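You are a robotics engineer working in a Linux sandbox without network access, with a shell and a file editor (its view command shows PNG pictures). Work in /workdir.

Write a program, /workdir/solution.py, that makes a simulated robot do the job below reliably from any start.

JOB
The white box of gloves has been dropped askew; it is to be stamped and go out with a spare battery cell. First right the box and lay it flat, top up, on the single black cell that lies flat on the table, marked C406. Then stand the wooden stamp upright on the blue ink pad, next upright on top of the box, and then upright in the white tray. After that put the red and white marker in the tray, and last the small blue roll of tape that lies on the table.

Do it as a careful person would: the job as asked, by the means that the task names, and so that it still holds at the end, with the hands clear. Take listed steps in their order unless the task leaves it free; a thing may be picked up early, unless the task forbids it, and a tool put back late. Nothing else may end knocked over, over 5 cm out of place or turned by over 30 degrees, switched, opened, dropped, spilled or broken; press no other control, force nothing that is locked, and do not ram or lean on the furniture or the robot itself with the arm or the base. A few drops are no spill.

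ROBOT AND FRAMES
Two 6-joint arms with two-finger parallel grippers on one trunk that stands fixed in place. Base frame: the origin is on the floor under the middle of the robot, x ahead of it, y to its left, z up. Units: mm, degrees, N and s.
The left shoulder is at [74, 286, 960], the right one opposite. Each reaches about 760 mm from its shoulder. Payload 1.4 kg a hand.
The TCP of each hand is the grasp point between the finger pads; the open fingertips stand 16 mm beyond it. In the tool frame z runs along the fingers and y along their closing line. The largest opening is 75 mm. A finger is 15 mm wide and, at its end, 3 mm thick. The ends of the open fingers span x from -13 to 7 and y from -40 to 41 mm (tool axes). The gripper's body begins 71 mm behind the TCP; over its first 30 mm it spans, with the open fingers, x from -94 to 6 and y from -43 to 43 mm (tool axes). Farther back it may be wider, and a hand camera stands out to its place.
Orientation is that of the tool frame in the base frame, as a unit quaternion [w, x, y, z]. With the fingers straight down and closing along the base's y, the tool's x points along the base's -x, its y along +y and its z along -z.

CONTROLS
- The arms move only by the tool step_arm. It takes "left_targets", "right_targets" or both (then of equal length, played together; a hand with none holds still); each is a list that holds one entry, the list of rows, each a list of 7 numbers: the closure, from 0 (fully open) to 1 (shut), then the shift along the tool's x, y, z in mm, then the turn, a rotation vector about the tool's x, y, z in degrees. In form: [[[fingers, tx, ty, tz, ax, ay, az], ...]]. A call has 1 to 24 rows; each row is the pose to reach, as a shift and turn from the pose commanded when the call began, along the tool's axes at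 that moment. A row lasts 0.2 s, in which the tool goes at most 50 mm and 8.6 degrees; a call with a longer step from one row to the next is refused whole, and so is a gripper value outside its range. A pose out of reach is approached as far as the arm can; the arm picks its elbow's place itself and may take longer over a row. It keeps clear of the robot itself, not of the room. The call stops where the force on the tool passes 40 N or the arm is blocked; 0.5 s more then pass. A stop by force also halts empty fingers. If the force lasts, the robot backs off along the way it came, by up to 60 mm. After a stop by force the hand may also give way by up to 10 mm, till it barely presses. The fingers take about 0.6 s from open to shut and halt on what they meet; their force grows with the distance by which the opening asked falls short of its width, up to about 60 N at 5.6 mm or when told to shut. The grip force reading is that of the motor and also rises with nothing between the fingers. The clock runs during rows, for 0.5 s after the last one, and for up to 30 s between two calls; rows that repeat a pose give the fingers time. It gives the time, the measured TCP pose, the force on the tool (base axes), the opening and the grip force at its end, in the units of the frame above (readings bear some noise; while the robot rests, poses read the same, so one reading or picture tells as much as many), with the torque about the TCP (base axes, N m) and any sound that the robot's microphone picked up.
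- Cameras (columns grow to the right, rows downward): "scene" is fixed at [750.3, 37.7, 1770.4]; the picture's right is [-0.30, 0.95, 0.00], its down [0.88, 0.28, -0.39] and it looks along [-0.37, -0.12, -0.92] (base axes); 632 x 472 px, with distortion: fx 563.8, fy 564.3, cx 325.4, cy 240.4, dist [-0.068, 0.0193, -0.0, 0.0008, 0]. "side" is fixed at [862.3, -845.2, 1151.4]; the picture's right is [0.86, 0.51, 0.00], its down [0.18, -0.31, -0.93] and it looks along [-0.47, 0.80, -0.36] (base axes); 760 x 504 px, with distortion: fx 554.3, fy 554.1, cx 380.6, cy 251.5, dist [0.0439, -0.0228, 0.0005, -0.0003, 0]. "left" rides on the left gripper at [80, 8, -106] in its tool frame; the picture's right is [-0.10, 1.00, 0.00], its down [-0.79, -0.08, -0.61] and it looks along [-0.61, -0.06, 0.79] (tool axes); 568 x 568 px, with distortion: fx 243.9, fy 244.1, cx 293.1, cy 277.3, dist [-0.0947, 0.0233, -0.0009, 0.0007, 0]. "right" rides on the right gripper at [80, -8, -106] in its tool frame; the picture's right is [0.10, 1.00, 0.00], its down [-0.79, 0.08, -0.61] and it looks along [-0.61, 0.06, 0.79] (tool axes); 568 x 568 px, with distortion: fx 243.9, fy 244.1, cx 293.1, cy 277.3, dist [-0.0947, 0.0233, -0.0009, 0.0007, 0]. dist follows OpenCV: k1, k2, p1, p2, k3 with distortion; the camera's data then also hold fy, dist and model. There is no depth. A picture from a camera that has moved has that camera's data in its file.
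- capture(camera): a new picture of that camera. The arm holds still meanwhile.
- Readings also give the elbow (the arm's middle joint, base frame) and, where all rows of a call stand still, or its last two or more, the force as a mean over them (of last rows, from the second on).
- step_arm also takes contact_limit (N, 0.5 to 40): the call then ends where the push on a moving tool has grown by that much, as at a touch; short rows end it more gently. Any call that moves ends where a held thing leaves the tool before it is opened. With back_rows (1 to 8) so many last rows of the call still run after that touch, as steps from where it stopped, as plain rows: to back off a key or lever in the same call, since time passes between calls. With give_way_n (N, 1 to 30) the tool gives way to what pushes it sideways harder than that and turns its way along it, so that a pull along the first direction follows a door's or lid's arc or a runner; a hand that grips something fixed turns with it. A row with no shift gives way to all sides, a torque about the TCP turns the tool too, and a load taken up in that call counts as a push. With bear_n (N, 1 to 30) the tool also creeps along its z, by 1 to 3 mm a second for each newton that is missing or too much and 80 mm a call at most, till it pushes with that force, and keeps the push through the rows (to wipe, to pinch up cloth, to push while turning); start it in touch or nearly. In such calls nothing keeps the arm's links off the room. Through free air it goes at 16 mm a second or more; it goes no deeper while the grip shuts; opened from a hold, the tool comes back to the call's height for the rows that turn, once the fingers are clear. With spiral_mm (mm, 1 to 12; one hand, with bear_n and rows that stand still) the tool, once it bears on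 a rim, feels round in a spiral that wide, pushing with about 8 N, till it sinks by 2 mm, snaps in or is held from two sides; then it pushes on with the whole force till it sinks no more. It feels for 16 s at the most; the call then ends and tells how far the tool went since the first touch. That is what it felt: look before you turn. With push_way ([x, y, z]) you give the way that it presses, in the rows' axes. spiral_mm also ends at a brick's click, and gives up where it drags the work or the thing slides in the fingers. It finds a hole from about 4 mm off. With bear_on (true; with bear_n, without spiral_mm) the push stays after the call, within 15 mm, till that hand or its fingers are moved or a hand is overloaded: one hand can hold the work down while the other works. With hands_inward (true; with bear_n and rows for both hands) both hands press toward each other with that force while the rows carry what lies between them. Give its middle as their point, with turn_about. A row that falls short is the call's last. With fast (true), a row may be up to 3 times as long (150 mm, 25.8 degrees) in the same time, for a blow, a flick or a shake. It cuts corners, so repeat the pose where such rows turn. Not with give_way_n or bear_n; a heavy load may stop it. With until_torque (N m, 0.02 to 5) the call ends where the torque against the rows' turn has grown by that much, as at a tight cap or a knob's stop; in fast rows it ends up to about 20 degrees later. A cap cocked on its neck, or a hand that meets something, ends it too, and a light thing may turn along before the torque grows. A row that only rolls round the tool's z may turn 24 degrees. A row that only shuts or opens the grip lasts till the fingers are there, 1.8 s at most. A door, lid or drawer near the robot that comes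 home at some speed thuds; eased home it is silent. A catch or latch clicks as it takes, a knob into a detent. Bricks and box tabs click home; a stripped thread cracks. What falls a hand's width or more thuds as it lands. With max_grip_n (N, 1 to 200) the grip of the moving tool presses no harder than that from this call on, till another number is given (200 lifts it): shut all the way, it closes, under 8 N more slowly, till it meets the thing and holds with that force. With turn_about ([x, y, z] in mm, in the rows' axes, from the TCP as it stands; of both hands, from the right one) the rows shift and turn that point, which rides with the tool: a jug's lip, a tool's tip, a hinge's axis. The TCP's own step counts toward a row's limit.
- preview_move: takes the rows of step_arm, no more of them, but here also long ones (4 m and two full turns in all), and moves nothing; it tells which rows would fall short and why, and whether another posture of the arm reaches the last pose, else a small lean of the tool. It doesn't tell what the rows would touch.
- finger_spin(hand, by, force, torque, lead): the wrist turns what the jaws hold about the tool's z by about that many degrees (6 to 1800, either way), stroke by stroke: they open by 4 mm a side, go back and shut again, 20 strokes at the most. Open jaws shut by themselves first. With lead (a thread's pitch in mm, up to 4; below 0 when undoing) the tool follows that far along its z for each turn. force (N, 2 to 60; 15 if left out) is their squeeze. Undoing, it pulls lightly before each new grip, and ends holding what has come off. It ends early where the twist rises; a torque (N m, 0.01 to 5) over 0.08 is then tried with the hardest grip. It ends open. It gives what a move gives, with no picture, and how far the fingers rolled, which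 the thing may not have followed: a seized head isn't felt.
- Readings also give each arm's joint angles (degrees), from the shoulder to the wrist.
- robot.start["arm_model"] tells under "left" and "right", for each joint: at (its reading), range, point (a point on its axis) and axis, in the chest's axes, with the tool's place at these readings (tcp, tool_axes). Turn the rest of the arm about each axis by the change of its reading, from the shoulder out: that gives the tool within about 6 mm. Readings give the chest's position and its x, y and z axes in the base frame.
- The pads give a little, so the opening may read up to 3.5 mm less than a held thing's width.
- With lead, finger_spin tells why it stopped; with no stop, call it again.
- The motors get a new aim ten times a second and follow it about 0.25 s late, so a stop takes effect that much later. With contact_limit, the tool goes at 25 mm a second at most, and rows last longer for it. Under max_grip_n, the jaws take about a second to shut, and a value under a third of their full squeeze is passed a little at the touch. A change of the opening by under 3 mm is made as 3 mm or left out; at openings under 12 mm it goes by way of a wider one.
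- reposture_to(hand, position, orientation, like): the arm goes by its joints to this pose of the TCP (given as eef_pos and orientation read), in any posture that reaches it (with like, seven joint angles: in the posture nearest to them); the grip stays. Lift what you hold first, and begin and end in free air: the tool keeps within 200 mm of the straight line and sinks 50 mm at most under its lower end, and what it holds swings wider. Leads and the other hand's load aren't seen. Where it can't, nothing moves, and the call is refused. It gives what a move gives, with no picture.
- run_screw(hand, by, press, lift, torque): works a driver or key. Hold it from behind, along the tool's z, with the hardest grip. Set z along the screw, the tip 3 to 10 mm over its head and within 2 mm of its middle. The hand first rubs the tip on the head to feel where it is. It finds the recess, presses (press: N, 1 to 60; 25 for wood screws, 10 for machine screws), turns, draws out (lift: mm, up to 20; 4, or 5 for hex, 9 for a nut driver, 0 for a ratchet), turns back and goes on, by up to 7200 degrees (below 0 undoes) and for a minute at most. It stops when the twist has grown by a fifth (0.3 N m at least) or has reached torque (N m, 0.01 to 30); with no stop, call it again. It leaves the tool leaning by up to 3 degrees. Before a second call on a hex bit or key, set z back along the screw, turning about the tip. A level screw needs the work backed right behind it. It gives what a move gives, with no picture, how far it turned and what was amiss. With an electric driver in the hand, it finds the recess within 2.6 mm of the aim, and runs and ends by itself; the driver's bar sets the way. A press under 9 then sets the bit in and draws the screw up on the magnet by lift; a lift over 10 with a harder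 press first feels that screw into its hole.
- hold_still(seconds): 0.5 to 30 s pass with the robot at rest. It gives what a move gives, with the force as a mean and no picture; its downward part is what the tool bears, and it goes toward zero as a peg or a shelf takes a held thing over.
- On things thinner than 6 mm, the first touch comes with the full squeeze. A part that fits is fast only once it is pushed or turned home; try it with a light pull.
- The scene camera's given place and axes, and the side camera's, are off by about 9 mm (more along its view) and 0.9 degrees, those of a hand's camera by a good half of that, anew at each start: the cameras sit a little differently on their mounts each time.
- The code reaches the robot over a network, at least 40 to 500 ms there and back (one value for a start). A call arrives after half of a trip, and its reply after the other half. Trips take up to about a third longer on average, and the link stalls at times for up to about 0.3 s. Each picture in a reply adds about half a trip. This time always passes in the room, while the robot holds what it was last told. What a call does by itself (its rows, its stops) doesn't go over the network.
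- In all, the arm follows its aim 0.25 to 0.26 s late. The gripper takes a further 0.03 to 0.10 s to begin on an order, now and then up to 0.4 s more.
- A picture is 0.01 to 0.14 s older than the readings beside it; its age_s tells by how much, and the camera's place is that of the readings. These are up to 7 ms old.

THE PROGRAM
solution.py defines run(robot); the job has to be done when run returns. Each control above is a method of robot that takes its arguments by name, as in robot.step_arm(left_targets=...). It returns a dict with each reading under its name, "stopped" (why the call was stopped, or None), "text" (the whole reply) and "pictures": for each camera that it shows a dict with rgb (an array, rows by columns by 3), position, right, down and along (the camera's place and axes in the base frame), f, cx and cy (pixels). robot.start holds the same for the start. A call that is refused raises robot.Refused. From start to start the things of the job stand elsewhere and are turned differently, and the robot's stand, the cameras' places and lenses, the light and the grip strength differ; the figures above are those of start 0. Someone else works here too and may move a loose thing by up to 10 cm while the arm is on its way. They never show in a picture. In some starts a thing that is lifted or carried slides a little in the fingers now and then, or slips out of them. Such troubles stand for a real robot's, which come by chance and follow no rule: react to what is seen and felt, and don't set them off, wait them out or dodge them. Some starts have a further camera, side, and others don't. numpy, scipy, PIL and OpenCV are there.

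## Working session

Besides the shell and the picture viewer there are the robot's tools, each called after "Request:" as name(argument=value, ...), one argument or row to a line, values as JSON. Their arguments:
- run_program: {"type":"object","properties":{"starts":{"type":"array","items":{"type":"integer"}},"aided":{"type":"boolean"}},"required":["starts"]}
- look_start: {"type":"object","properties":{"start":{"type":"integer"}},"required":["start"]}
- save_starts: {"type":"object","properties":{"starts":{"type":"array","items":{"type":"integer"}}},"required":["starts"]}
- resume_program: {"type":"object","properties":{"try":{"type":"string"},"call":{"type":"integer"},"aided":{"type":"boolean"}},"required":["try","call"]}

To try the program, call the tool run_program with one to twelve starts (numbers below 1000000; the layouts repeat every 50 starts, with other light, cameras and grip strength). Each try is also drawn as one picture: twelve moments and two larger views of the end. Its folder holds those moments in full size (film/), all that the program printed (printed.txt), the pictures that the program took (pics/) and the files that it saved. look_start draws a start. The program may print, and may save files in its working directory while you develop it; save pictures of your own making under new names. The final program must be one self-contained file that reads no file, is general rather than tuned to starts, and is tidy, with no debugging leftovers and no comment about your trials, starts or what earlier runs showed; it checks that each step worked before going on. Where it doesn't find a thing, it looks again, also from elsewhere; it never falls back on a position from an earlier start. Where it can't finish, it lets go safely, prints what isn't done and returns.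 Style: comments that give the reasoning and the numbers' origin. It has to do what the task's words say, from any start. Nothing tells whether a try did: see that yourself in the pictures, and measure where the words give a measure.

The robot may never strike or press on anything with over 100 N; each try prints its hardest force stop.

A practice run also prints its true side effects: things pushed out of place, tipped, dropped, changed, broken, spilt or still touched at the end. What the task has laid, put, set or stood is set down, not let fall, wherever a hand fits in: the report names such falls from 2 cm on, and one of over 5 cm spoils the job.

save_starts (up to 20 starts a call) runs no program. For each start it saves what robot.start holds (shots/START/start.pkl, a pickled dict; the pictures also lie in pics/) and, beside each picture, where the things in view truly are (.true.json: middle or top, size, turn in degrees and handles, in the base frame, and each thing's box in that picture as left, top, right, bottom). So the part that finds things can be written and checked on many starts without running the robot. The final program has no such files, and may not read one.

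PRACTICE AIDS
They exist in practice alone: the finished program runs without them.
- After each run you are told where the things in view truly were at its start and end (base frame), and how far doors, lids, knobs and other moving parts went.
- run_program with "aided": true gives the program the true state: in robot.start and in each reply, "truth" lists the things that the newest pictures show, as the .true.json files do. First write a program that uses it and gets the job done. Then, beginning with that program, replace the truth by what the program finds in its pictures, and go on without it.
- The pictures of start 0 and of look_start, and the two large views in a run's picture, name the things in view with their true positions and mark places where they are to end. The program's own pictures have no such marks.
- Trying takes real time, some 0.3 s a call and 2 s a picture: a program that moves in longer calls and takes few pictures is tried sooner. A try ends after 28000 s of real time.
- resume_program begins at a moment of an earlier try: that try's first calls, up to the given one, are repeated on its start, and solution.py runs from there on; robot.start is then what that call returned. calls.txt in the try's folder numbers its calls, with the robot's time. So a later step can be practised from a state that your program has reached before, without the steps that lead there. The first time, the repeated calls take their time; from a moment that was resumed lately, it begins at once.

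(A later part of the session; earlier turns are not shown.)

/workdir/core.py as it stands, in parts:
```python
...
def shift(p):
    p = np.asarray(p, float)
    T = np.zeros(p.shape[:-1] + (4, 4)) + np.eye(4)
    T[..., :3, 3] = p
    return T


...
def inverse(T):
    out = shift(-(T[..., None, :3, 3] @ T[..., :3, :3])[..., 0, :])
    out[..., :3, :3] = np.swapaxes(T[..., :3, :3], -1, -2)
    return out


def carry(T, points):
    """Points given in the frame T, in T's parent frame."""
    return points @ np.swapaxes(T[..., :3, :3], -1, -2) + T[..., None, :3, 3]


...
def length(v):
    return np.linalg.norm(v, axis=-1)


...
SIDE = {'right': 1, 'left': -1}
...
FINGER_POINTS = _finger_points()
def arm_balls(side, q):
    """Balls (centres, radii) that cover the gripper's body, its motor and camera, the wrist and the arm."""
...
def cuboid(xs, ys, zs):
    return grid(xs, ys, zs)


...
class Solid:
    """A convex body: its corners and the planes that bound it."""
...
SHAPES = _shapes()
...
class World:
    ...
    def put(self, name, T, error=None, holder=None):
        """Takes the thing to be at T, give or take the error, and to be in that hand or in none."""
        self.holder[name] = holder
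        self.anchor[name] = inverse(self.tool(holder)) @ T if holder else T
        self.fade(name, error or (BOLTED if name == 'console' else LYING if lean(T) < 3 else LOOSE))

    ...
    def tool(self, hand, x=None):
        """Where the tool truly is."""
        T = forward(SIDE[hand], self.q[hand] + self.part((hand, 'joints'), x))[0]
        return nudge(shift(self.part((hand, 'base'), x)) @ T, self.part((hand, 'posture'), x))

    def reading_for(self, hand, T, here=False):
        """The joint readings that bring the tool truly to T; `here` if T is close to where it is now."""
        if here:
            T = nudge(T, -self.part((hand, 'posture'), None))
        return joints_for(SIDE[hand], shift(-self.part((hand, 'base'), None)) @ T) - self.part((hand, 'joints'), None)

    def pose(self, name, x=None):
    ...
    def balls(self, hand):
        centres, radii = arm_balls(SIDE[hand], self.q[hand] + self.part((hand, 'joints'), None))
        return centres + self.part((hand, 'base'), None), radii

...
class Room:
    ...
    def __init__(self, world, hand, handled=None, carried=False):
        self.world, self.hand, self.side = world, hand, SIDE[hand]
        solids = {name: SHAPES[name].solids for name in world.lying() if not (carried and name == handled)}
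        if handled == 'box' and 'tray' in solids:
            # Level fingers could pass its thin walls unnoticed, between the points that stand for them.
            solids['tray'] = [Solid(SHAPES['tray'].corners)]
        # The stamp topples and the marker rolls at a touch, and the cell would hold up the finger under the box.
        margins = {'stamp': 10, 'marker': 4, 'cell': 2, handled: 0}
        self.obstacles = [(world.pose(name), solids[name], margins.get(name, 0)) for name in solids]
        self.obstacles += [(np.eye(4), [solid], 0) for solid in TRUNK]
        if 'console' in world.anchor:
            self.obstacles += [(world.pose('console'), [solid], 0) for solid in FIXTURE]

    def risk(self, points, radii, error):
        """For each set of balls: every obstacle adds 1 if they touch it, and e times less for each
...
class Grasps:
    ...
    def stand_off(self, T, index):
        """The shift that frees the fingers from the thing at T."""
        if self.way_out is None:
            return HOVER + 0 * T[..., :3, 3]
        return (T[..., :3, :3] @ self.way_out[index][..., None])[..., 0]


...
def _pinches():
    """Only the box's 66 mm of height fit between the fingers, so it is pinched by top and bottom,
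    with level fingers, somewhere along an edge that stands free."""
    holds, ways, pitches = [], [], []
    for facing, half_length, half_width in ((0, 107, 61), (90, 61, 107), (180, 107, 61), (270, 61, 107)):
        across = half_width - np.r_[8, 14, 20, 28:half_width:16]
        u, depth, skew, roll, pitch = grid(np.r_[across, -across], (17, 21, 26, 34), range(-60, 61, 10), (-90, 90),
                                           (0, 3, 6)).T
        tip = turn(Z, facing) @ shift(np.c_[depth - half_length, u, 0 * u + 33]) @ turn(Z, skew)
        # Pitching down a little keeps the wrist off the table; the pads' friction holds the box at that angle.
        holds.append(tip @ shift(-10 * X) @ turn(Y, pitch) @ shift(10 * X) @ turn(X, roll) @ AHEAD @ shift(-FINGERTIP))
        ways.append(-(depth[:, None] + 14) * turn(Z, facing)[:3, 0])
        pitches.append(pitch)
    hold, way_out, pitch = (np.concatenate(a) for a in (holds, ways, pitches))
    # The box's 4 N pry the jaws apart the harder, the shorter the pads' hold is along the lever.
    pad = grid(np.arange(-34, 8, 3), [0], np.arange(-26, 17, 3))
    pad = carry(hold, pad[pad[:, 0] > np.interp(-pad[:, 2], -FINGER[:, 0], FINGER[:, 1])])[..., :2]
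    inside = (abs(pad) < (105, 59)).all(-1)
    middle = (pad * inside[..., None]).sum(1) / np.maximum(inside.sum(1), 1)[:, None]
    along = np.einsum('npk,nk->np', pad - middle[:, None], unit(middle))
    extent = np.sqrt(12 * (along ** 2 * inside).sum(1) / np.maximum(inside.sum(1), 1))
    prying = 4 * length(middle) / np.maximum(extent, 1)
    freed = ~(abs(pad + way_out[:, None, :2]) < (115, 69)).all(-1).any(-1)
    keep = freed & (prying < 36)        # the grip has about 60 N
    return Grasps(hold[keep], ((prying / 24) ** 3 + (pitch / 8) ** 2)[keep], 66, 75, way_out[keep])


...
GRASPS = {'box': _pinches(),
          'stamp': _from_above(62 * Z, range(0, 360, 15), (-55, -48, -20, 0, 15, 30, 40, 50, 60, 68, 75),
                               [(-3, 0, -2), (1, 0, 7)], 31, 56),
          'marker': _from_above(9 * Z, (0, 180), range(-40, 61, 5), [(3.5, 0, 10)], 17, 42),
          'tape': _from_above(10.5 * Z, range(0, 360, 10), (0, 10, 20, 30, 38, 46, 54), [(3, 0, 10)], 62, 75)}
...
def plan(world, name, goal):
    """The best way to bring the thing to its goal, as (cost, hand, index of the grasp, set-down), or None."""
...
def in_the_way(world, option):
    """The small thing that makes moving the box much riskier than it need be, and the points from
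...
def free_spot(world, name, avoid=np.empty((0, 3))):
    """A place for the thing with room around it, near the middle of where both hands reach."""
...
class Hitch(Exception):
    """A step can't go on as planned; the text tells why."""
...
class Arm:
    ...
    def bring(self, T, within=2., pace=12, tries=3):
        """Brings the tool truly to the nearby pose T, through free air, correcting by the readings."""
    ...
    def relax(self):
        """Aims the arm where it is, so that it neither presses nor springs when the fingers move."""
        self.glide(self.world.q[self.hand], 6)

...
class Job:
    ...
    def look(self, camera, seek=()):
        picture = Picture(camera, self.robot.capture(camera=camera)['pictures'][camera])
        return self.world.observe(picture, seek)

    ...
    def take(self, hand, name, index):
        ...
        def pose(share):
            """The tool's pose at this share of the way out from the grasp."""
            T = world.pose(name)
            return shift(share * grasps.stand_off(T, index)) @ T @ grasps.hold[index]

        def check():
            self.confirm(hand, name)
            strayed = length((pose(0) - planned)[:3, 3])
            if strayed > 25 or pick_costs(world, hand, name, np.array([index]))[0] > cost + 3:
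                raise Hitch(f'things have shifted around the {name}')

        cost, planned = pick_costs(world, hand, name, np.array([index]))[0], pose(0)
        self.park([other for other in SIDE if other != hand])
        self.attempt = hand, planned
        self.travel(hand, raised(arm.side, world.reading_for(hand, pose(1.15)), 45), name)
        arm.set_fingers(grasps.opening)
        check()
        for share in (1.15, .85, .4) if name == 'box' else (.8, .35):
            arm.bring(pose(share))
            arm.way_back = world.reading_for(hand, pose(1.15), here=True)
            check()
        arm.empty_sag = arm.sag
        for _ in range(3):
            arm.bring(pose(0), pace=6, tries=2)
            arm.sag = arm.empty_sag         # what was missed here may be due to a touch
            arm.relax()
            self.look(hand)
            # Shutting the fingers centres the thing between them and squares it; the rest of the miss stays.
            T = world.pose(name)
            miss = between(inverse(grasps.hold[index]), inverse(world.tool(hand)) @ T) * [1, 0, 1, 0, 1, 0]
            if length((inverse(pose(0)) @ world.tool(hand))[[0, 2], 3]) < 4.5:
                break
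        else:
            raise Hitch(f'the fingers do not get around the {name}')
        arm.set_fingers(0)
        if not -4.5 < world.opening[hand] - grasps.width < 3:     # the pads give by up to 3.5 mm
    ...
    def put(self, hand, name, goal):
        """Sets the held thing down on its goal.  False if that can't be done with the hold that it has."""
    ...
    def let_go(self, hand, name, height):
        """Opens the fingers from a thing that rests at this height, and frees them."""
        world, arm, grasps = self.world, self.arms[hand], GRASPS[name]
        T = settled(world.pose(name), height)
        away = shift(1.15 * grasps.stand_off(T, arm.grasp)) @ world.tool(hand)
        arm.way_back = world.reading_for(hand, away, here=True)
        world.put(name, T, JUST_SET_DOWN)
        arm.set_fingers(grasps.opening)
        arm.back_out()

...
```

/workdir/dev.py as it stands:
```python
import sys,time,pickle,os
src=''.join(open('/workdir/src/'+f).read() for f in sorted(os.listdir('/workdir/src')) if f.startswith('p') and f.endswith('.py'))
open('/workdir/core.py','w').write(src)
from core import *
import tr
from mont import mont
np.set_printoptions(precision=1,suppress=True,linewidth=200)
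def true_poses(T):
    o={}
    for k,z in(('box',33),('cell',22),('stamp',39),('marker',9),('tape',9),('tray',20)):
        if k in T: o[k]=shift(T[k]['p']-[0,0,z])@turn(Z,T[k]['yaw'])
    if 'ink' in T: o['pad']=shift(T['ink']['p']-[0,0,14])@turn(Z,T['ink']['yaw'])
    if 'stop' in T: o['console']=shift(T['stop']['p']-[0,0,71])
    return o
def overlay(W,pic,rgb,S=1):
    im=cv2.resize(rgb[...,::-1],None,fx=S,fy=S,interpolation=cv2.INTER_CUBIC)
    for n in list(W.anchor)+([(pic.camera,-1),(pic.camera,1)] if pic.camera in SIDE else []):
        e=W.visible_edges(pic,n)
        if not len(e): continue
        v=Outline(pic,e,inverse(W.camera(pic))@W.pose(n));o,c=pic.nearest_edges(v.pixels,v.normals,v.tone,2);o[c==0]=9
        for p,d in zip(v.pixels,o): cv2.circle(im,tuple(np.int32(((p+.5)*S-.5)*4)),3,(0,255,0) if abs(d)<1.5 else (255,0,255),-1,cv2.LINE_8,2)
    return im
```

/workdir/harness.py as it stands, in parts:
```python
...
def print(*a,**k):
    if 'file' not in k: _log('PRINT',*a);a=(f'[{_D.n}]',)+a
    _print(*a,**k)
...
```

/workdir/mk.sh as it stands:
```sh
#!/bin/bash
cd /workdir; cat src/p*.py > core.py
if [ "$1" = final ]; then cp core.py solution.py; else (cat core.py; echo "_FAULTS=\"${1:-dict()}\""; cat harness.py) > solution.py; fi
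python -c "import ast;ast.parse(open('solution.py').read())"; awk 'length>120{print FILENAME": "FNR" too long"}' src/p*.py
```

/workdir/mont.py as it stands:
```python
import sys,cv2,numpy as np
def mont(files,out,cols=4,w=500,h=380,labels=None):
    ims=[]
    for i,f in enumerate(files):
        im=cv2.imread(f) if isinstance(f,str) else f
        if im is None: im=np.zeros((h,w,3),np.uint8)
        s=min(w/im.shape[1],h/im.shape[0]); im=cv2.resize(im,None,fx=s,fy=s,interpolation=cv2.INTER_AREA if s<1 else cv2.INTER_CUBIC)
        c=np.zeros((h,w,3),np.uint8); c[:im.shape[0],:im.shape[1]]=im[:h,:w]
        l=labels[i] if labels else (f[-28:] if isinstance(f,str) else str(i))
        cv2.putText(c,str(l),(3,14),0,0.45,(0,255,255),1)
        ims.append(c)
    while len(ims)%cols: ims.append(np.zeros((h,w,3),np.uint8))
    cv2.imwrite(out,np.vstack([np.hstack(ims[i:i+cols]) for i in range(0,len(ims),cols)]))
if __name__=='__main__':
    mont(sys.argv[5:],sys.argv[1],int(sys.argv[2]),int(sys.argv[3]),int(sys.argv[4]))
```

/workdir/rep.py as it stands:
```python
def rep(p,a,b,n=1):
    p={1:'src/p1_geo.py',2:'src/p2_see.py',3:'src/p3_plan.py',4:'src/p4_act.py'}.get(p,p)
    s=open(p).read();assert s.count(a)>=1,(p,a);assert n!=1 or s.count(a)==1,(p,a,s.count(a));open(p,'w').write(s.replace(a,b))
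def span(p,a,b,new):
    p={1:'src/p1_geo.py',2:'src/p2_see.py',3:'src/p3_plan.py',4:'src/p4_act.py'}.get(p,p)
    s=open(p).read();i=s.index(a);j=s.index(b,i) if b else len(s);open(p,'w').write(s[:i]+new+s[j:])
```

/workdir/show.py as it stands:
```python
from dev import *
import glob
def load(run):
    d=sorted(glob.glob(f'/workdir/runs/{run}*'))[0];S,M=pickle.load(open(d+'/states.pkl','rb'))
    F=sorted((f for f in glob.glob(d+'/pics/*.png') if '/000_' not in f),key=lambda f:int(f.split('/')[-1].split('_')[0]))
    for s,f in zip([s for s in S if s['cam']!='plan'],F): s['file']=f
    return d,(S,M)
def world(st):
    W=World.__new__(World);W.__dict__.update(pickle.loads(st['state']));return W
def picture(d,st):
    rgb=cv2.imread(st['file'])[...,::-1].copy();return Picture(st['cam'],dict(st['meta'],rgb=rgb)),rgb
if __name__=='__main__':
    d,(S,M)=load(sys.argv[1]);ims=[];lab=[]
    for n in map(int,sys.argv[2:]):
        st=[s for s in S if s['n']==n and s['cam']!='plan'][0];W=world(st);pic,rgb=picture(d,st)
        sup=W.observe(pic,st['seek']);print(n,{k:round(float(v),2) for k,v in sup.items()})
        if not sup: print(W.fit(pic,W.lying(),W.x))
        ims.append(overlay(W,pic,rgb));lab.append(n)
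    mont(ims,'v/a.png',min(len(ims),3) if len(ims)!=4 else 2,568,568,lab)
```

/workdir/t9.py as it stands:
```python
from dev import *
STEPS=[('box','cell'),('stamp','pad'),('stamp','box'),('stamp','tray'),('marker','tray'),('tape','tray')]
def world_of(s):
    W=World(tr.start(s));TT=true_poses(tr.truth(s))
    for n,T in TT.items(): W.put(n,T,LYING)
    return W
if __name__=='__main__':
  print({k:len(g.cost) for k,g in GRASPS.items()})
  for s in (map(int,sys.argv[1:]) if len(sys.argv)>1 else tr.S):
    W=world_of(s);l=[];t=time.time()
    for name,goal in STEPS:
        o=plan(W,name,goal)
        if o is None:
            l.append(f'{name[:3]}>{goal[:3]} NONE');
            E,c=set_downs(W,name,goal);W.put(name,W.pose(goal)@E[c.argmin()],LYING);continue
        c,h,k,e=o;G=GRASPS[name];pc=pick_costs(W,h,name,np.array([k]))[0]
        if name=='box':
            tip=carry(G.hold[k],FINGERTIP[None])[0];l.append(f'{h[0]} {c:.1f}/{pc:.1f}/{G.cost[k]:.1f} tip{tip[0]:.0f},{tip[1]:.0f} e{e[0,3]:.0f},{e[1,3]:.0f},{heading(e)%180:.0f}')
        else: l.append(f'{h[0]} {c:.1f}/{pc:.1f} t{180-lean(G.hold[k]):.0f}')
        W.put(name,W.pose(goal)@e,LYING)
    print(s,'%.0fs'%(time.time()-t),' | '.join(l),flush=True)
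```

```bash
cd /workdir; export OMP_NUM_THREADS=1 OPENBLAS_NUM_THREADS=1; cat > t47.py <<'E'
from show import *
d,(S,M)=load('036_start42')
W0=world([s for s in S if s['n']==26][0])
def gaps(W,tool,c,r):
    finger=FINGER_POINTS+37.5*Y;pts=np.vstack([carry(tool,np.vstack([finger,finger*[1,-1,1]])),c]);rr=np.r_[np.zeros(2*len(finger)),r]
    out=[]
    for name in('pad','cell','tray'):
        L=carry(inverse(W0.pose(name)),pts)
        gap=np.min([(s.planes[:,:3]@L.T+s.planes[:,3:]).max(0) for s in SHAPES[name].solids],0)-rr
        i=gap.argmin();out.append(f'{name} {gap[i]:.1f} at {L[i].round()} tool {carry(inverse(tool),pts[i:i+1])[0].round()}')
    return ' | '.join(out)
for n in (30,34,38,42,46,50):
    st=[s for s in S if s['n']==n][0];W=world(st);print(n,gaps(W,W.tool('right'),*W.balls('right')),st['truth'].get('pad'),st['truth'].get('box'))
    print('   pad corners in tool',carry(inverse(W.tool('right'))@W0.pose('pad'),cuboid((-54,54),(-35.5,36),[16])).round().tolist())
E
python t47.py; python - <<'E'
import cv2,numpy as np,glob
F=sorted(glob.glob('/workdir/runs/036_start42/pics/*_right.png'))[5:9];print(F)
ims=[(255*(cv2.resize(cv2.imread(f)[230:568,200:568],None,fx=2,fy=2,interpolation=cv2.INTER_CUBIC)/255.)**.6).astype('u1') for f in F]
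cv2.imwrite('/workdir/v/a.png',np.vstack([np.hstack(ims[:2]),np.hstack(ims[2:])]))
E
```

```text
30 pad 1.5 at [ 53. -33.  17.] tool [-94.  62. -70.] | cell 26.8 at [-63.  28.  91.] tool [  88.   -8. -116.] | tray 43.2 at [-143.    4.   46.] tool [ 5. 38. 16.] (array([510., -99., 734.]), 133.0, 0, 14) (array([599., 123., 793.]), -83.0, 0, 33)
   pad corners in tool [[5.0, 65.0, -110.0], [-23.0, 63.0, -176.0], [-94.0, 63.0, -67.0], [-123.0, 61.0, -133.0]]
34 pad 7.1 at [ 61. -39.  17.] tool [-94.  62. -70.] | cell 26.4 at [-63.  36.  90.] tool [  88.   -9. -117.] | tray 34.1 at [-134.    6.   44.] tool [ 5. 38. 16.] (array([509., -93., 734.]), 132.0, 0, 14) (array([599., 123., 793.]), -83.0, 0, 33)
   pad corners in tool [[11.0, 63.0, -118.0], [-17.0, 62.0, -184.0], [-89.0, 62.0, -76.0], [-117.0, 60.0, -142.0]]
38 pad 17.1 at [ 71. -48.  16.] tool [-94.  61. -70.] | cell 26.9 at [-60.  51.  91.] tool [  86.   -9. -115.] | tray 21.0 at [-121.    6.   44.] tool [ 5. 38. 16.] (array([508., -78., 734.]), 132.0, 0, 14) (array([599., 130., 793.]), -82.0, 0, 33)
   pad corners in tool [[16.0, 64.0, -130.0], [-11.0, 62.0, -196.0], [-83.0, 62.0, -89.0], [-111.0, 60.0, -155.0]]
42 pad 18.7 at [ 71. -49.  52.] tool [-83.  29. -84.] | cell 29.5 at [-59.  70.  93.] tool [  85.   -8. -115.] | tray 6.0 at [-106.   29.   46.] tool [-12.  41.   5.] (array([504., -58., 734.]), 132.0, 0, 14) (array([596., 151., 793.]), -83.0, 0, 33)
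   pad corners in tool [[26.0, 66.0, -146.0], [-2.0, 63.0, -212.0], [-74.0, 64.0, -105.0], [-101.0, 61.0, -170.0]]
46 pad 18.0 at [23. 61. 73.] tool [-105.    2. -209.] | cell 30.8 at [-29.  92.  95.] tool [  86.   -8. -115.] | tray 2.6 at [-99.  48.  43.] tool [-24.  44. -12.] (array([515., -51., 734.]), 139.0, 0, 14) (array([593., 174., 793.]), -83.0, 0, 33)
   pad corners in tool [[9.0, 65.0, -170.0], [-29.0, 61.0, -231.0], [-82.0, 64.0, -113.0], [-120.0, 60.0, -174.0]]
50 pad 18.3 at [ 70. -59.  51.] tool [-83.  27. -83.] | cell 32.2 at [-30.  92.  96.] tool [  85.  -11. -114.] | tray -0.3 at [-100.   47.   40.] tool [-24.  44. -12.] (array([515., -50., 734.]), 139.0, 0, 14) (array([593., 174., 793.]), -83.0, 0, 33)
   pad corners in tool [[8.0, 64.0, -170.0], [-30.0, 60.0, -230.0], [-83.0, 61.0, -112.0], [-121.0, 58.0, -173.0]]
['/workdir/runs/036_start42/pics/041_right.png', '/workdir/runs/036_start42/pics/046_right.png', '/workdir/runs/036_start42/pics/051_right.png', '/workdir/runs/036_start42/pics/056_right.png']
```

View /workdir/v/a.png

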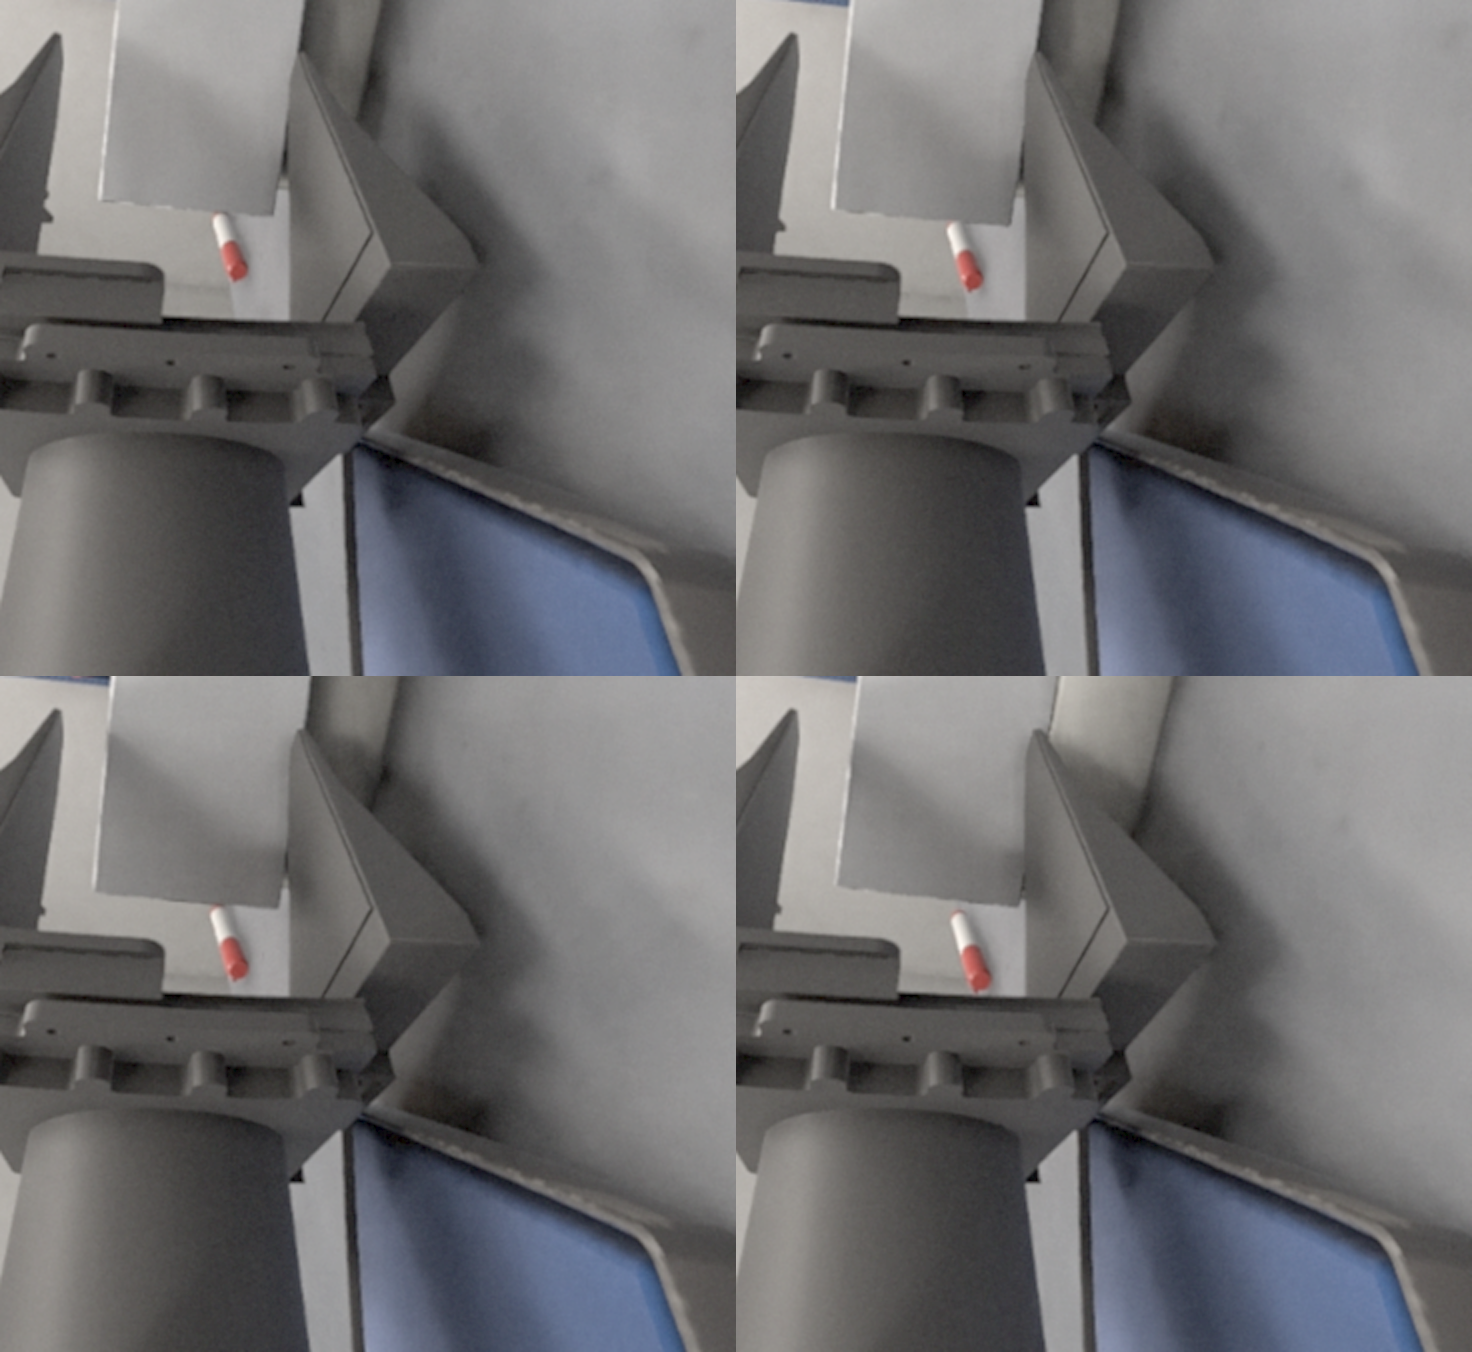

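```bash
cd /workdir; python - <<'E'
from mont import mont
d='runs/035_start49/pics/'
F=['055_right','057_right','060_right','066_right','070_scene','071_right','075_right','081_right']
mont([d+f+'.png' for f in F],'v/a.png',4,400,400,F)
E
cat tr.py | head -30; ls shots | tr '\n' ' '; grep -l "plan(" t*.py
```

```text
import json,glob,os,pickle,numpy as np
def truth(s):
    th={}
    for f in glob.glob(f'/workdir/shots/{s}/pics/*.true.json'):
        for t in json.load(open(f))['things']:
            if 'top' in t and t['name']!='ink': continue
            th[t['name']]=t
    N={'box':'sealed box of gloves','cell':'battery cell','stamp':'rubber stamp','ink':'ink','marker':'marker pen','tray':'white counting tray','tape':'insulating tape','pad':'ink pad','stop':'red stop button'}
    return {k:dict(p=np.array(th[v].get('centre',th[v].get('top'))),yaw=th[v].get('yaw',0)) for k,v in N.items() if v in th}
def start(s): return pickle.load(open(f'/workdir/shots/{s}/start.pkl','rb'))
S=sorted(int(x) for x in os.listdir('/workdir/shots'))
0 1 10 11 12 13 14 15 16 17 18 19 2 20 21 22 23 24 25 26 27 28 29 3 30 31 32 33 34 35 36 37 38 39 4 5 6 7 8 9 t10.py
t13.py
t17.py
t23.py
t40.py
t9.py
```

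View /workdir/v/a.png

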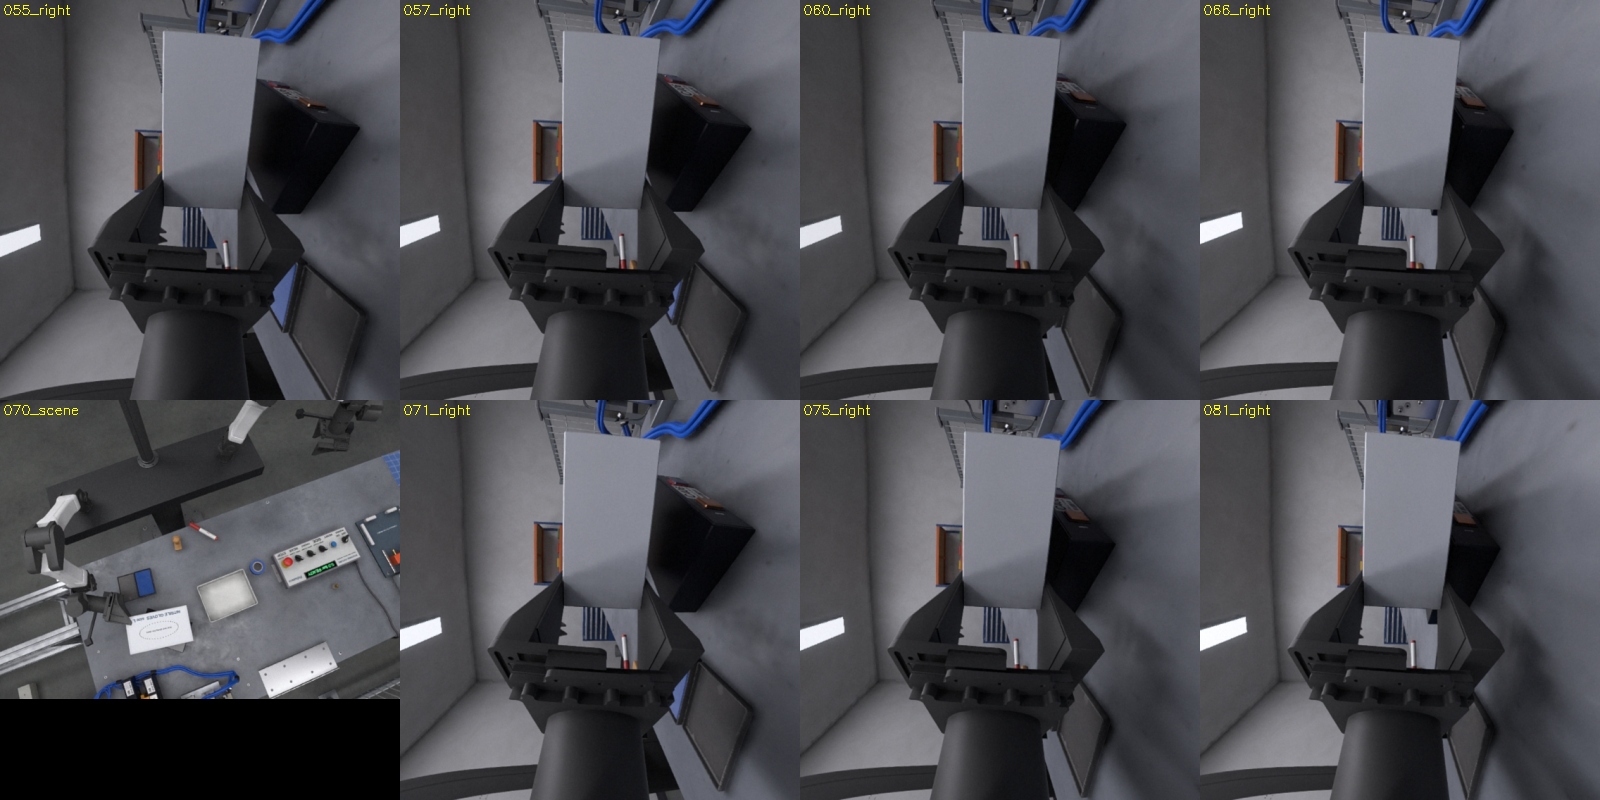

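Request:
save_starts(
  starts=[40,41,42,43,44,45,46,47,48,49],
)

```text
shots/40: start.pkl, pics/000_scene.true.json, pics/000_right.true.json, pics/000_left.true.json, pics/000_side.true.json
shots/41: start.pkl, pics/000_scene.true.json, pics/000_right.true.json, pics/000_left.true.json, pics/000_side.true.json
shots/42: start.pkl, pics/000_scene.true.json, pics/000_right.true.json, pics/000_left.true.json, pics/000_side.true.json
shots/43: start.pkl, pics/000_scene.true.json, pics/000_right.true.json, pics/000_left.true.json, pics/000_side.true.json
shots/44: start.pkl, pics/000_scene.true.json, pics/000_right.true.json, pics/000_left.true.json, pics/000_side.true.json
shots/45: start.pkl, pics/000_scene.true.json, pics/000_right.true.json, pics/000_left.true.json, pics/000_side.true.json
shots/46: start.pkl, pics/000_scene.true.json, pics/000_right.true.json, pics/000_left.true.json, pics/000_side.true.json
shots/47: start.pkl, pics/000_scene.true.json, pics/000_right.true.json, pics/000_left.true.json, pics/000_side.true.json
shots/48: start.pkl, pics/000_scene.true.json, pics/000_right.true.json, pics/000_left.true.json, pics/000_side.true.json
shots/49: start.pkl, pics/000_scene.true.json, pics/000_right.true.json, pics/000_left.true.json, pics/000_side.true.json
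```

```bash
cd /workdir; cat t40.py; cat t23.py; nproc
```

```text
from show import *
for run,n in (('032_start1201',57),('032_start1203',None)):
    d,(S,M)=load(run)
    L=[s for s in S if s['cam']!='plan'];i=[k for k,s in enumerate(L) if s['cam']=='scene' and s['n']>52][0]
    W=world(L[i])
    for s in L[i:i+7]:
        V=world(s);W.opening=V.opening
        for h in SIDE: W.arm_at(h,forward(SIDE[h],V.q[h])[0])
        pic,rgb=picture(d,s);t=time.process_time();sup=W.observe(pic,[k for k in THINGS if W.trust[k]<.65])
        print(s['n'],s['cam'],{k:round(float(v),2) for k,v in sup.items() if k in('box','cell')},carry(W.pose('box'),33*Z[None])[0],round(float(lean(W.pose('box')))),s['truth'].get('box'),W.pose('cell')[:2,3],'%.1fs'%(time.process_time()-t))
    o=plan(W,'box','cell');print(o and o[:3])
from t9 import *
def detail(W,o):
    c,h,k,e=o;G=GRASPS['box'];out=[f'{h[0]} {c:.1f} tip',carry(G.hold[k],FINGERTIP[None])[0,:2],f'g{G.cost[k]:.1f}']
    for T,car in((W.pose('box'),False),(W.pose('cell')@e,True)):
        R=Room(W,h,'box',car);P=stance((T@G.hold[k])[None],G.stand_off(T,np.array([k])));q,rc=R.reach_cost(P)
        out+=[f'| reach {rc[0]:.1f} touch {R.touch_cost(q if car else q[:,:3],75,1.5*car)[0]:.1f} strain {strain_cost(SIDE[h],q[:,-1],G.hold[[k]])[0]:.1f}']
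    return out+[f'e {e[0,3]:.0f},{e[1,3]:.0f},{heading(e)%180:.0f}']
for s in map(int,sys.argv[1:]):
    W=world_of(s)
    for it in range(3):
        o=plan(W,'box','cell');print(s,*detail(W,o));b=in_the_way(W,o)
        if not b: break
        T=free_spot(W,*b);print('   move',b[0],T[:2,3]);W.put(b[0],T)
    sv=W.saved();W.anchor={n:T for n,T in W.anchor.items() if n not in SMALL};print('   bare',*detail(W,plan(W,'box','cell')),flush=True)
2
```

```bash
cd /workdir; export OMP_NUM_THREADS=1 OPENBLAS_NUM_THREADS=1; head -20 t9.py; cat > t49.py <<'E'
from t9 import *
def gaps(W,o):
    c,h,k,e=o;G=GRASPS['box'];out=[]
    finger=FINGER_POINTS+37.5*Y;F=np.vstack([finger,finger*[1,-1,1]])
    for T in(W.pose('box'),W.pose('cell')@e):
        P=np.array([shift(s*G.stand_off(T,k)+z*Z)@T@G.hold[k] for s,z in((0,0),(.3,0),(.6,0),(.9,0),(1.15,0),(1.15,20))])
        c_,r=arm_balls(SIDE[h],W.reading_for(h,P));pts=np.concatenate([carry(P,F),c_],1);rr=np.r_[np.zeros(len(F)),r];s=''
        for name in W.anchor:
            if name=='box':continue
            L=carry(inverse(W.pose(name)),pts)
            g=(np.min([(L@so.planes[:,:3].T+so.planes[:,3]).max(-1) for so in SHAPES[name].solids],0)-rr).min()
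            if g<(10 if name!='stamp' else 18): s+=f' {name[:3]}{g:.0f}'
        out.append(s)
    return f'{h[0]} {c:.1f} pick[{out[0]}] put[{out[1]}]'
for s in map(int,sys.argv[1:]):
    W=world_of(s);line=str(s)
    for it in range(3):
        o=plan(W,'box','cell');b=in_the_way(W,o)
        if not b: break
        T=free_spot(W,*b);line+=' mv:'+b[0];W.put(b[0],T)
    print(line,o and gaps(W,o),flush=True)
E
(python t49.py $(seq 0 24) > o1.txt 2>&1 &) ; timeout 570 python t49.py $(seq 25 49) > o2.txt 2>&1; sleep 5; cat o1.txt o2.txt
```

```text
from dev import *
STEPS=[('box','cell'),('stamp','pad'),('stamp','box'),('stamp','tray'),('marker','tray'),('tape','tray')]
def world_of(s):
    W=World(tr.start(s));TT=true_poses(tr.truth(s))
    for n,T in TT.items(): W.put(n,T,LYING)
    return W
if __name__=='__main__':
  print({k:len(g.cost) for k,g in GRASPS.items()})
  for s in (map(int,sys.argv[1:]) if len(sys.argv)>1 else tr.S):
    W=world_of(s);l=[];t=time.time()
    for name,goal in STEPS:
        o=plan(W,name,goal)
        if o is None:
            l.append(f'{name[:3]}>{goal[:3]} NONE');
            E,c=set_downs(W,name,goal);W.put(name,W.pose(goal)@E[c.argmin()],LYING);continue
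        c,h,k,e=o;G=GRASPS[name];pc=pick_costs(W,h,name,np.array([k]))[0]
        if name=='box':
            tip=carry(G.hold[k],FINGERTIP[None])[0];l.append(f'{h[0]} {c:.1f}/{pc:.1f}/{G.cost[k]:.1f} tip{tip[0]:.0f},{tip[1]:.0f} e{e[0,3]:.0f},{e[1,3]:.0f},{heading(e)%180:.0f}')
        else: l.append(f'{h[0]} {c:.1f}/{pc:.1f} t{180-lean(G.hold[k]):.0f}')
        W.put(name,W.pose(goal)@e,LYING)
0 r 8.5 pick[ cel3 tra5] put[]
1 r 4.6 pick[ cel8 tra8] put[]
2 mv:stamp r 4.0 pick[ tra7] put[]
3 r 4.2 pick[ tra8] put[]
4 r 5.8 pick[ pad3] put[]
5 mv:stamp mv:marker l 12.1 pick[ tra4] put[ cel6 mar8 tra8]
6 r 4.4 pick[ tra8] put[]
7 r 4.3 pick[ pad6] put[]
8 mv:stamp r 4.9 pick[ tra10] put[ pad8]
9 r 4.7 pick[ cel8 tra9] put[]
10 r 5.5 pick[ cel5 sta17 tra8] put[]
11 r 4.1 pick[ tra6] put[]
12 r 3.7 pick[ tra9] put[]
13 r 3.8 pick[ tra8 pad10] put[]
14 mv:stamp r 4.2 pick[ tra6] put[]
15 r 4.2 pick[] put[]
16 r 4.5 pick[ tra9 pad7] put[]
17 r 8.2 pick[ tra5] put[]
18 r 4.6 pick[ tra7] put[]
19 r 5.6 pick[ tra6] put[]
25 r 4.9 pick[ tra8] put[]
26 r 6.4 pick[ cel-1 tra7] put[]
27 r 3.7 pick[] put[]
28 r 5.4 pick[ cel-0 tra5] put[]
29 r 5.9 pick[ cel2 tra9] put[]
30 r 7.1 pick[ tra4] put[ pad8]
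31 r 4.6 pick[ tra9 pad10] put[]
32 r 5.3 pick[ cel2 tra8] put[]
33 r 5.1 pick[ cel8 tra5] put[]
34 r 9.3 pick[ cel7] put[ pad4]
35 mv:stamp r 4.9 pick[ cel9] put[]
36 r 4.9 pick[ tra8] put[]
37 r 4.4 pick[ cel10 tra8] put[]
38 r 3.6 pick[ tra6 pad1] put[]
39 r 5.3 pick[] put[ pad8]
40 r 4.0 pick[ tra8] put[]
41 r 6.8 pick[ tra10 pad3] put[]
42 r 5.0 pick[ tra7 pad4] put[]
43 r 4.3 pick[ tra9] put[]
44 r 4.0 pick[ tra8 pad10] put[]
45 mv:stamp r 4.3 pick[] put[]
46 r 6.0 pick[ cel8 tra9] put[]
47 r 4.9 pick[ tra9] put[]
48 r 5.4 pick[ sta17] put[]
49 r 5.6 pick[ tra10] put[]
```

```bash
cd /workdir; export OMP_NUM_THREADS=1 OPENBLAS_NUM_THREADS=1; cat o1.txt | tail -5; cp o1.txt o1a.txt; cp o2.txt o2a.txt; python - <<'E'
from rep import *
rep(3,"""        if handled == 'box' and 'tray' in solids:
            # Level fingers could pass its thin walls unnoticed, between the points that stand for them.
            solids['tray'] = [Solid(SHAPES['tray'].corners)]
        # The stamp topples and the marker rolls at a touch, and the cell would hold up the finger under the box.
        margins = {'stamp': 10, 'marker': 4, 'cell': 2, handled: 0}
""","""        # The stamp topples and the marker rolls at a touch, and the cell would hold up the finger under the box.
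        margins = {'stamp': 10, 'marker': 4, 'cell': 2, handled: 0}
        if handled == 'box':
            # That finger's root passes 11 mm above the table: it would settle on a low thing and drag it along.
            margins.update(pad=5, tape=5)
            if 'tray' in solids:        # its thin walls could pass unnoticed between the points of level fingers
                solids['tray'] = [Solid(SHAPES['tray'].corners)]
""")
rep(3,"ways.append(-(depth[:, None] + 14) *","ways.append(-(depth[:, None] + 19) *")
rep(3,"freed = ~(abs(pad + way_out[:, None, :2]) < (115, 69)).all(-1).any(-1)","freed = ~(abs(pad + way_out[:, None, :2]) < (120, 74)).all(-1).any(-1)      # by 13 mm")
rep(4,"""world.reading_for(hand, pose(1.15)), 45), name)""","""world.reading_for(hand, pose(1)), 50), name)""")
rep(4,"""        for share in (1.15, .85, .4) if name == 'box' else (.8, .35):
            arm.bring(pose(share))
            arm.way_back = world.reading_for(hand, pose(1.15), here=True)
            check()
        arm.empty_sag = arm.sag
        for _ in range(3):
            arm.bring(pose(0), pace=6, tries=2)
            arm.sag = arm.empty_sag         # what was missed here may be due to a touch
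            arm.relax()
            self.look(hand)
""","""        for share in (1, .75, .35) if name == 'box' else (.8, .35):
            arm.way_back = world.reading_for(hand, pose(1), here=True)
            arm.bring(pose(share))
            aside = (inverse(pose(share)) @ world.tool(hand))[1, 3]
            if share < 1 and abs(aside) > (grasps.opening - grasps.width) / 2:
                raise Hitch(f'the hand is held off its way, so that a finger would strike the {name}')
            check()
        arm.empty_sag = arm.sag
        for _ in range(3):
            aimed = pose(0)
            arm.bring(aimed, pace=6, tries=2)
            arm.sag = arm.empty_sag         # what was missed here may be due to a touch
            arm.relax()
            self.look(hand)
            if length((pose(0) - aimed)[:3, 3]) > 10:       # from this close, its place is known to 3 mm
                raise Hitch(f'the fingers push the {name} away')
""")
rep(4,"shift(1.15 * grasps.stand_off(T, arm.grasp))","shift(grasps.stand_off(T, arm.grasp))")
E
grep -n "1\.15" src/*.py; sed -i 's/((0,0),(.3,0),(.6,0),(.9,0),(1.15,0),(1.15,20))/((0,0),(.25,0),(.5,0),(.75,0),(1,0),(1,20))/' t49.py; ./mk.sh; python -c "from dev import *;print(len(GRASPS['box'].cost))"
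(python t49.py $(seq 0 24) > o1.txt 2>&1 &) ; sleep 3; timeout 570 python t49.py $(seq 25 49) > o2.txt 2>&1; sleep 5
```

```text
18 r 4.6 pick[ tra7] put[]
19 r 5.6 pick[ tra6] put[]
20 mv:stamp r 3.6 pick[ tra6] put[]
21 r 4.7 pick[] put[]
22 r 6.3 pick[ cel-0] put[]
14008
```

```bash
cd /workdir; while pgrep -f t49.py >/dev/null; do sleep 5; done; paste <(cat o1a.txt o2a.txt | awk '{printf "%-62s\n",$0}') <(cat o1.txt o2.txt) | cut -c1-130
```

```text
0 r 8.5 pick[ cel3 tra5] put[]                                	0 r 9.6 pick[ cel2 tra5] put[]
1 r 4.6 pick[ cel8 tra8] put[]                                	1 r 4.7 pick[] put[]
2 mv:stamp r 4.0 pick[ tra7] put[]                            	2 mv:stamp r 4.0 pick[ tra6] put[]
3 r 4.2 pick[ tra8] put[]                                     	3 r 4.2 pick[ tra8] put[]
4 r 5.8 pick[ pad3] put[]                                     	4 r 6.9 pick[ cel9 tra9 pad7] put[]
5 mv:stamp mv:marker l 12.1 pick[ tra4] put[ cel6 mar8 tra8]  	5 mv:stamp mv:marker l 12.1 pick[ tra4] put[ cel6 tra8]
6 r 4.4 pick[ tra8] put[]                                     	6 r 4.7 pick[] put[]
7 r 4.3 pick[ pad6] put[]                                     	7 r 5.0 pick[ tra7 pad8] put[]
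8 mv:stamp r 4.9 pick[ tra10] put[ pad8]                      	8 mv:stamp r 5.4 pick[ tra8] put[]
9 r 4.7 pick[ cel8 tra9] put[]                                	9 r 4.8 pick[ cel8 tra9] put[]
10 r 5.5 pick[ cel5 sta17 tra8] put[]                         	10 r 5.6 pick[ cel5 sta17 tra8] put[]
11 r 4.1 pick[ tra6] put[]                                    	11 r 4.2 pick[ tra5] put[]
12 r 3.7 pick[ tra9] put[]                                    	12 r 3.8 pick[ tra9] put[]
13 r 3.8 pick[ tra8 pad10] put[]                              	13 r 3.9 pick[ tra8] put[]
14 mv:stamp r 4.2 pick[ tra6] put[]                           	14 mv:stamp r 4.3 pick[ tra6] put[]
15 r 4.2 pick[] put[]                                         	15 r 4.3 pick[] put[]
16 r 4.5 pick[ tra9 pad7] put[]                               	16 r 5.2 pick[] put[]
17 r 8.2 pick[ tra5] put[]                                    	17 r 8.2 pick[ tra5] put[]
18 r 4.6 pick[ tra7] put[]                                    	18 r 4.6 pick[ tra7] put[]
19 r 5.6 pick[ tra6] put[]                                    	19 r 5.8 pick[ tra6] put[]
20 mv:stamp r 3.6 pick[ tra6] put[]                           	20 mv:stamp r 3.7 pick[ tra6] put[]
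21 r 4.7 pick[] put[]                                         	21 r 4.8 pick[] put[]
22 r 6.3 pick[ cel-0] put[]                                   	22 r 8.2 pick[ tra6] put[]
25 r 4.9 pick[ tra8] put[]                                    	23 r 5.2 pick[ sta17] put[]
26 r 6.4 pick[ cel-1 tra7] put[]                              	24 mv:stamp l 13.9 pick[ tra2] put[]
27 r 3.7 pick[] put[]                                         	mp l 13.6 pick[ tra2] put[]
28 r 5.4 pick[ cel-0 tra5] put[]                              	25 r 4.9 pick[ tra8] put[]
29 r 5.9 pick[ cel2 tra9] put[]                               	26 r 7.4 pick[ cel5 tra5] put[]
30 r 7.1 pick[ tra4] put[ pad8]                               	27 r 3.8 pick[] put[]
31 r 4.6 pick[ tra9 pad10] put[]                              	28 r 5.6 pick[ cel8 tra8] put[]
32 r 5.3 pick[ cel2 tra8] put[]                               	29 r 6.5 pick[ cel6 tra10] put[]
33 r 5.1 pick[ cel8 tra5] put[]                               	30 r 7.8 pick[ cel8 tra6] put[]
34 r 9.3 pick[ cel7] put[ pad4]                               	31 r 4.6 pick[ tra9 pad10] put[]
35 mv:stamp r 4.9 pick[ cel9] put[]                           	32 r 7.2 pick[ cel7] put[]
36 r 4.9 pick[ tra8] put[]                                    	33 r 5.1 pick[ cel8 tra5] put[]
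37 r 4.4 pick[ cel10 tra8] put[]                              	34 mv:stamp l 7.7 pick[ tra5] put[ tra8]
38 r 3.6 pick[ tra6 pad1] put[]                               	35 mv:stamp r 5.0 pick[ cel9] put[]
39 r 5.3 pick[] put[ pad8]                                    	36 r 5.0 pick[ tra8] put[]
40 r 4.0 pick[ tra8] put[]                                    	37 r 4.4 pick[ tra8] put[]
41 r 6.8 pick[ tra10 pad3] put[]                              	38 r 4.1 pick[ tra6 pad9] put[]
42 r 5.0 pick[ tra7 pad4] put[]                               	39 r 5.7 pick[] put[]
43 r 4.3 pick[ tra9] put[]                                    	40 r 4.0 pick[ tra8] put[]
44 r 4.0 pick[ tra8 pad10] put[]                              	41 r 8.9 pick[ mar8 tra3] put[ cel5 pad8]
45 mv:stamp r 4.3 pick[] put[]                                	42 r 5.9 pick[ tra7 pad7] put[]
46 r 6.0 pick[ cel8 tra9] put[]                               	43 r 4.3 pick[ tra9] put[]
47 r 4.9 pick[ tra9] put[]                                    	44 r 4.1 pick[ tra8] put[]
48 r 5.4 pick[ sta17] put[]                                   	45 mv:stamp r 4.3 pick[] put[]
49 r 5.6 pick[ tra10] put[]                                   	46 r 6.1 pick[ cel8 tra9] put[]
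	47 r 4.9 pick[ tra9] put[]
	48 r 5.5 pick[ sta17] put[]
	49 r 6.2 pick[] put[]
```

```bash
cd /workdir; python - <<'E'
from rep import *
rep(4,"""            arm.way_back = world.reading_for(hand, pose(1), here=True)
            arm.bring(pose(share))
""","""            arm.bring(pose(share))
            arm.way_back = world.reading_for(hand, pose(1), here=True)
""")
E
./mk.sh
```

```text
(no output)
```

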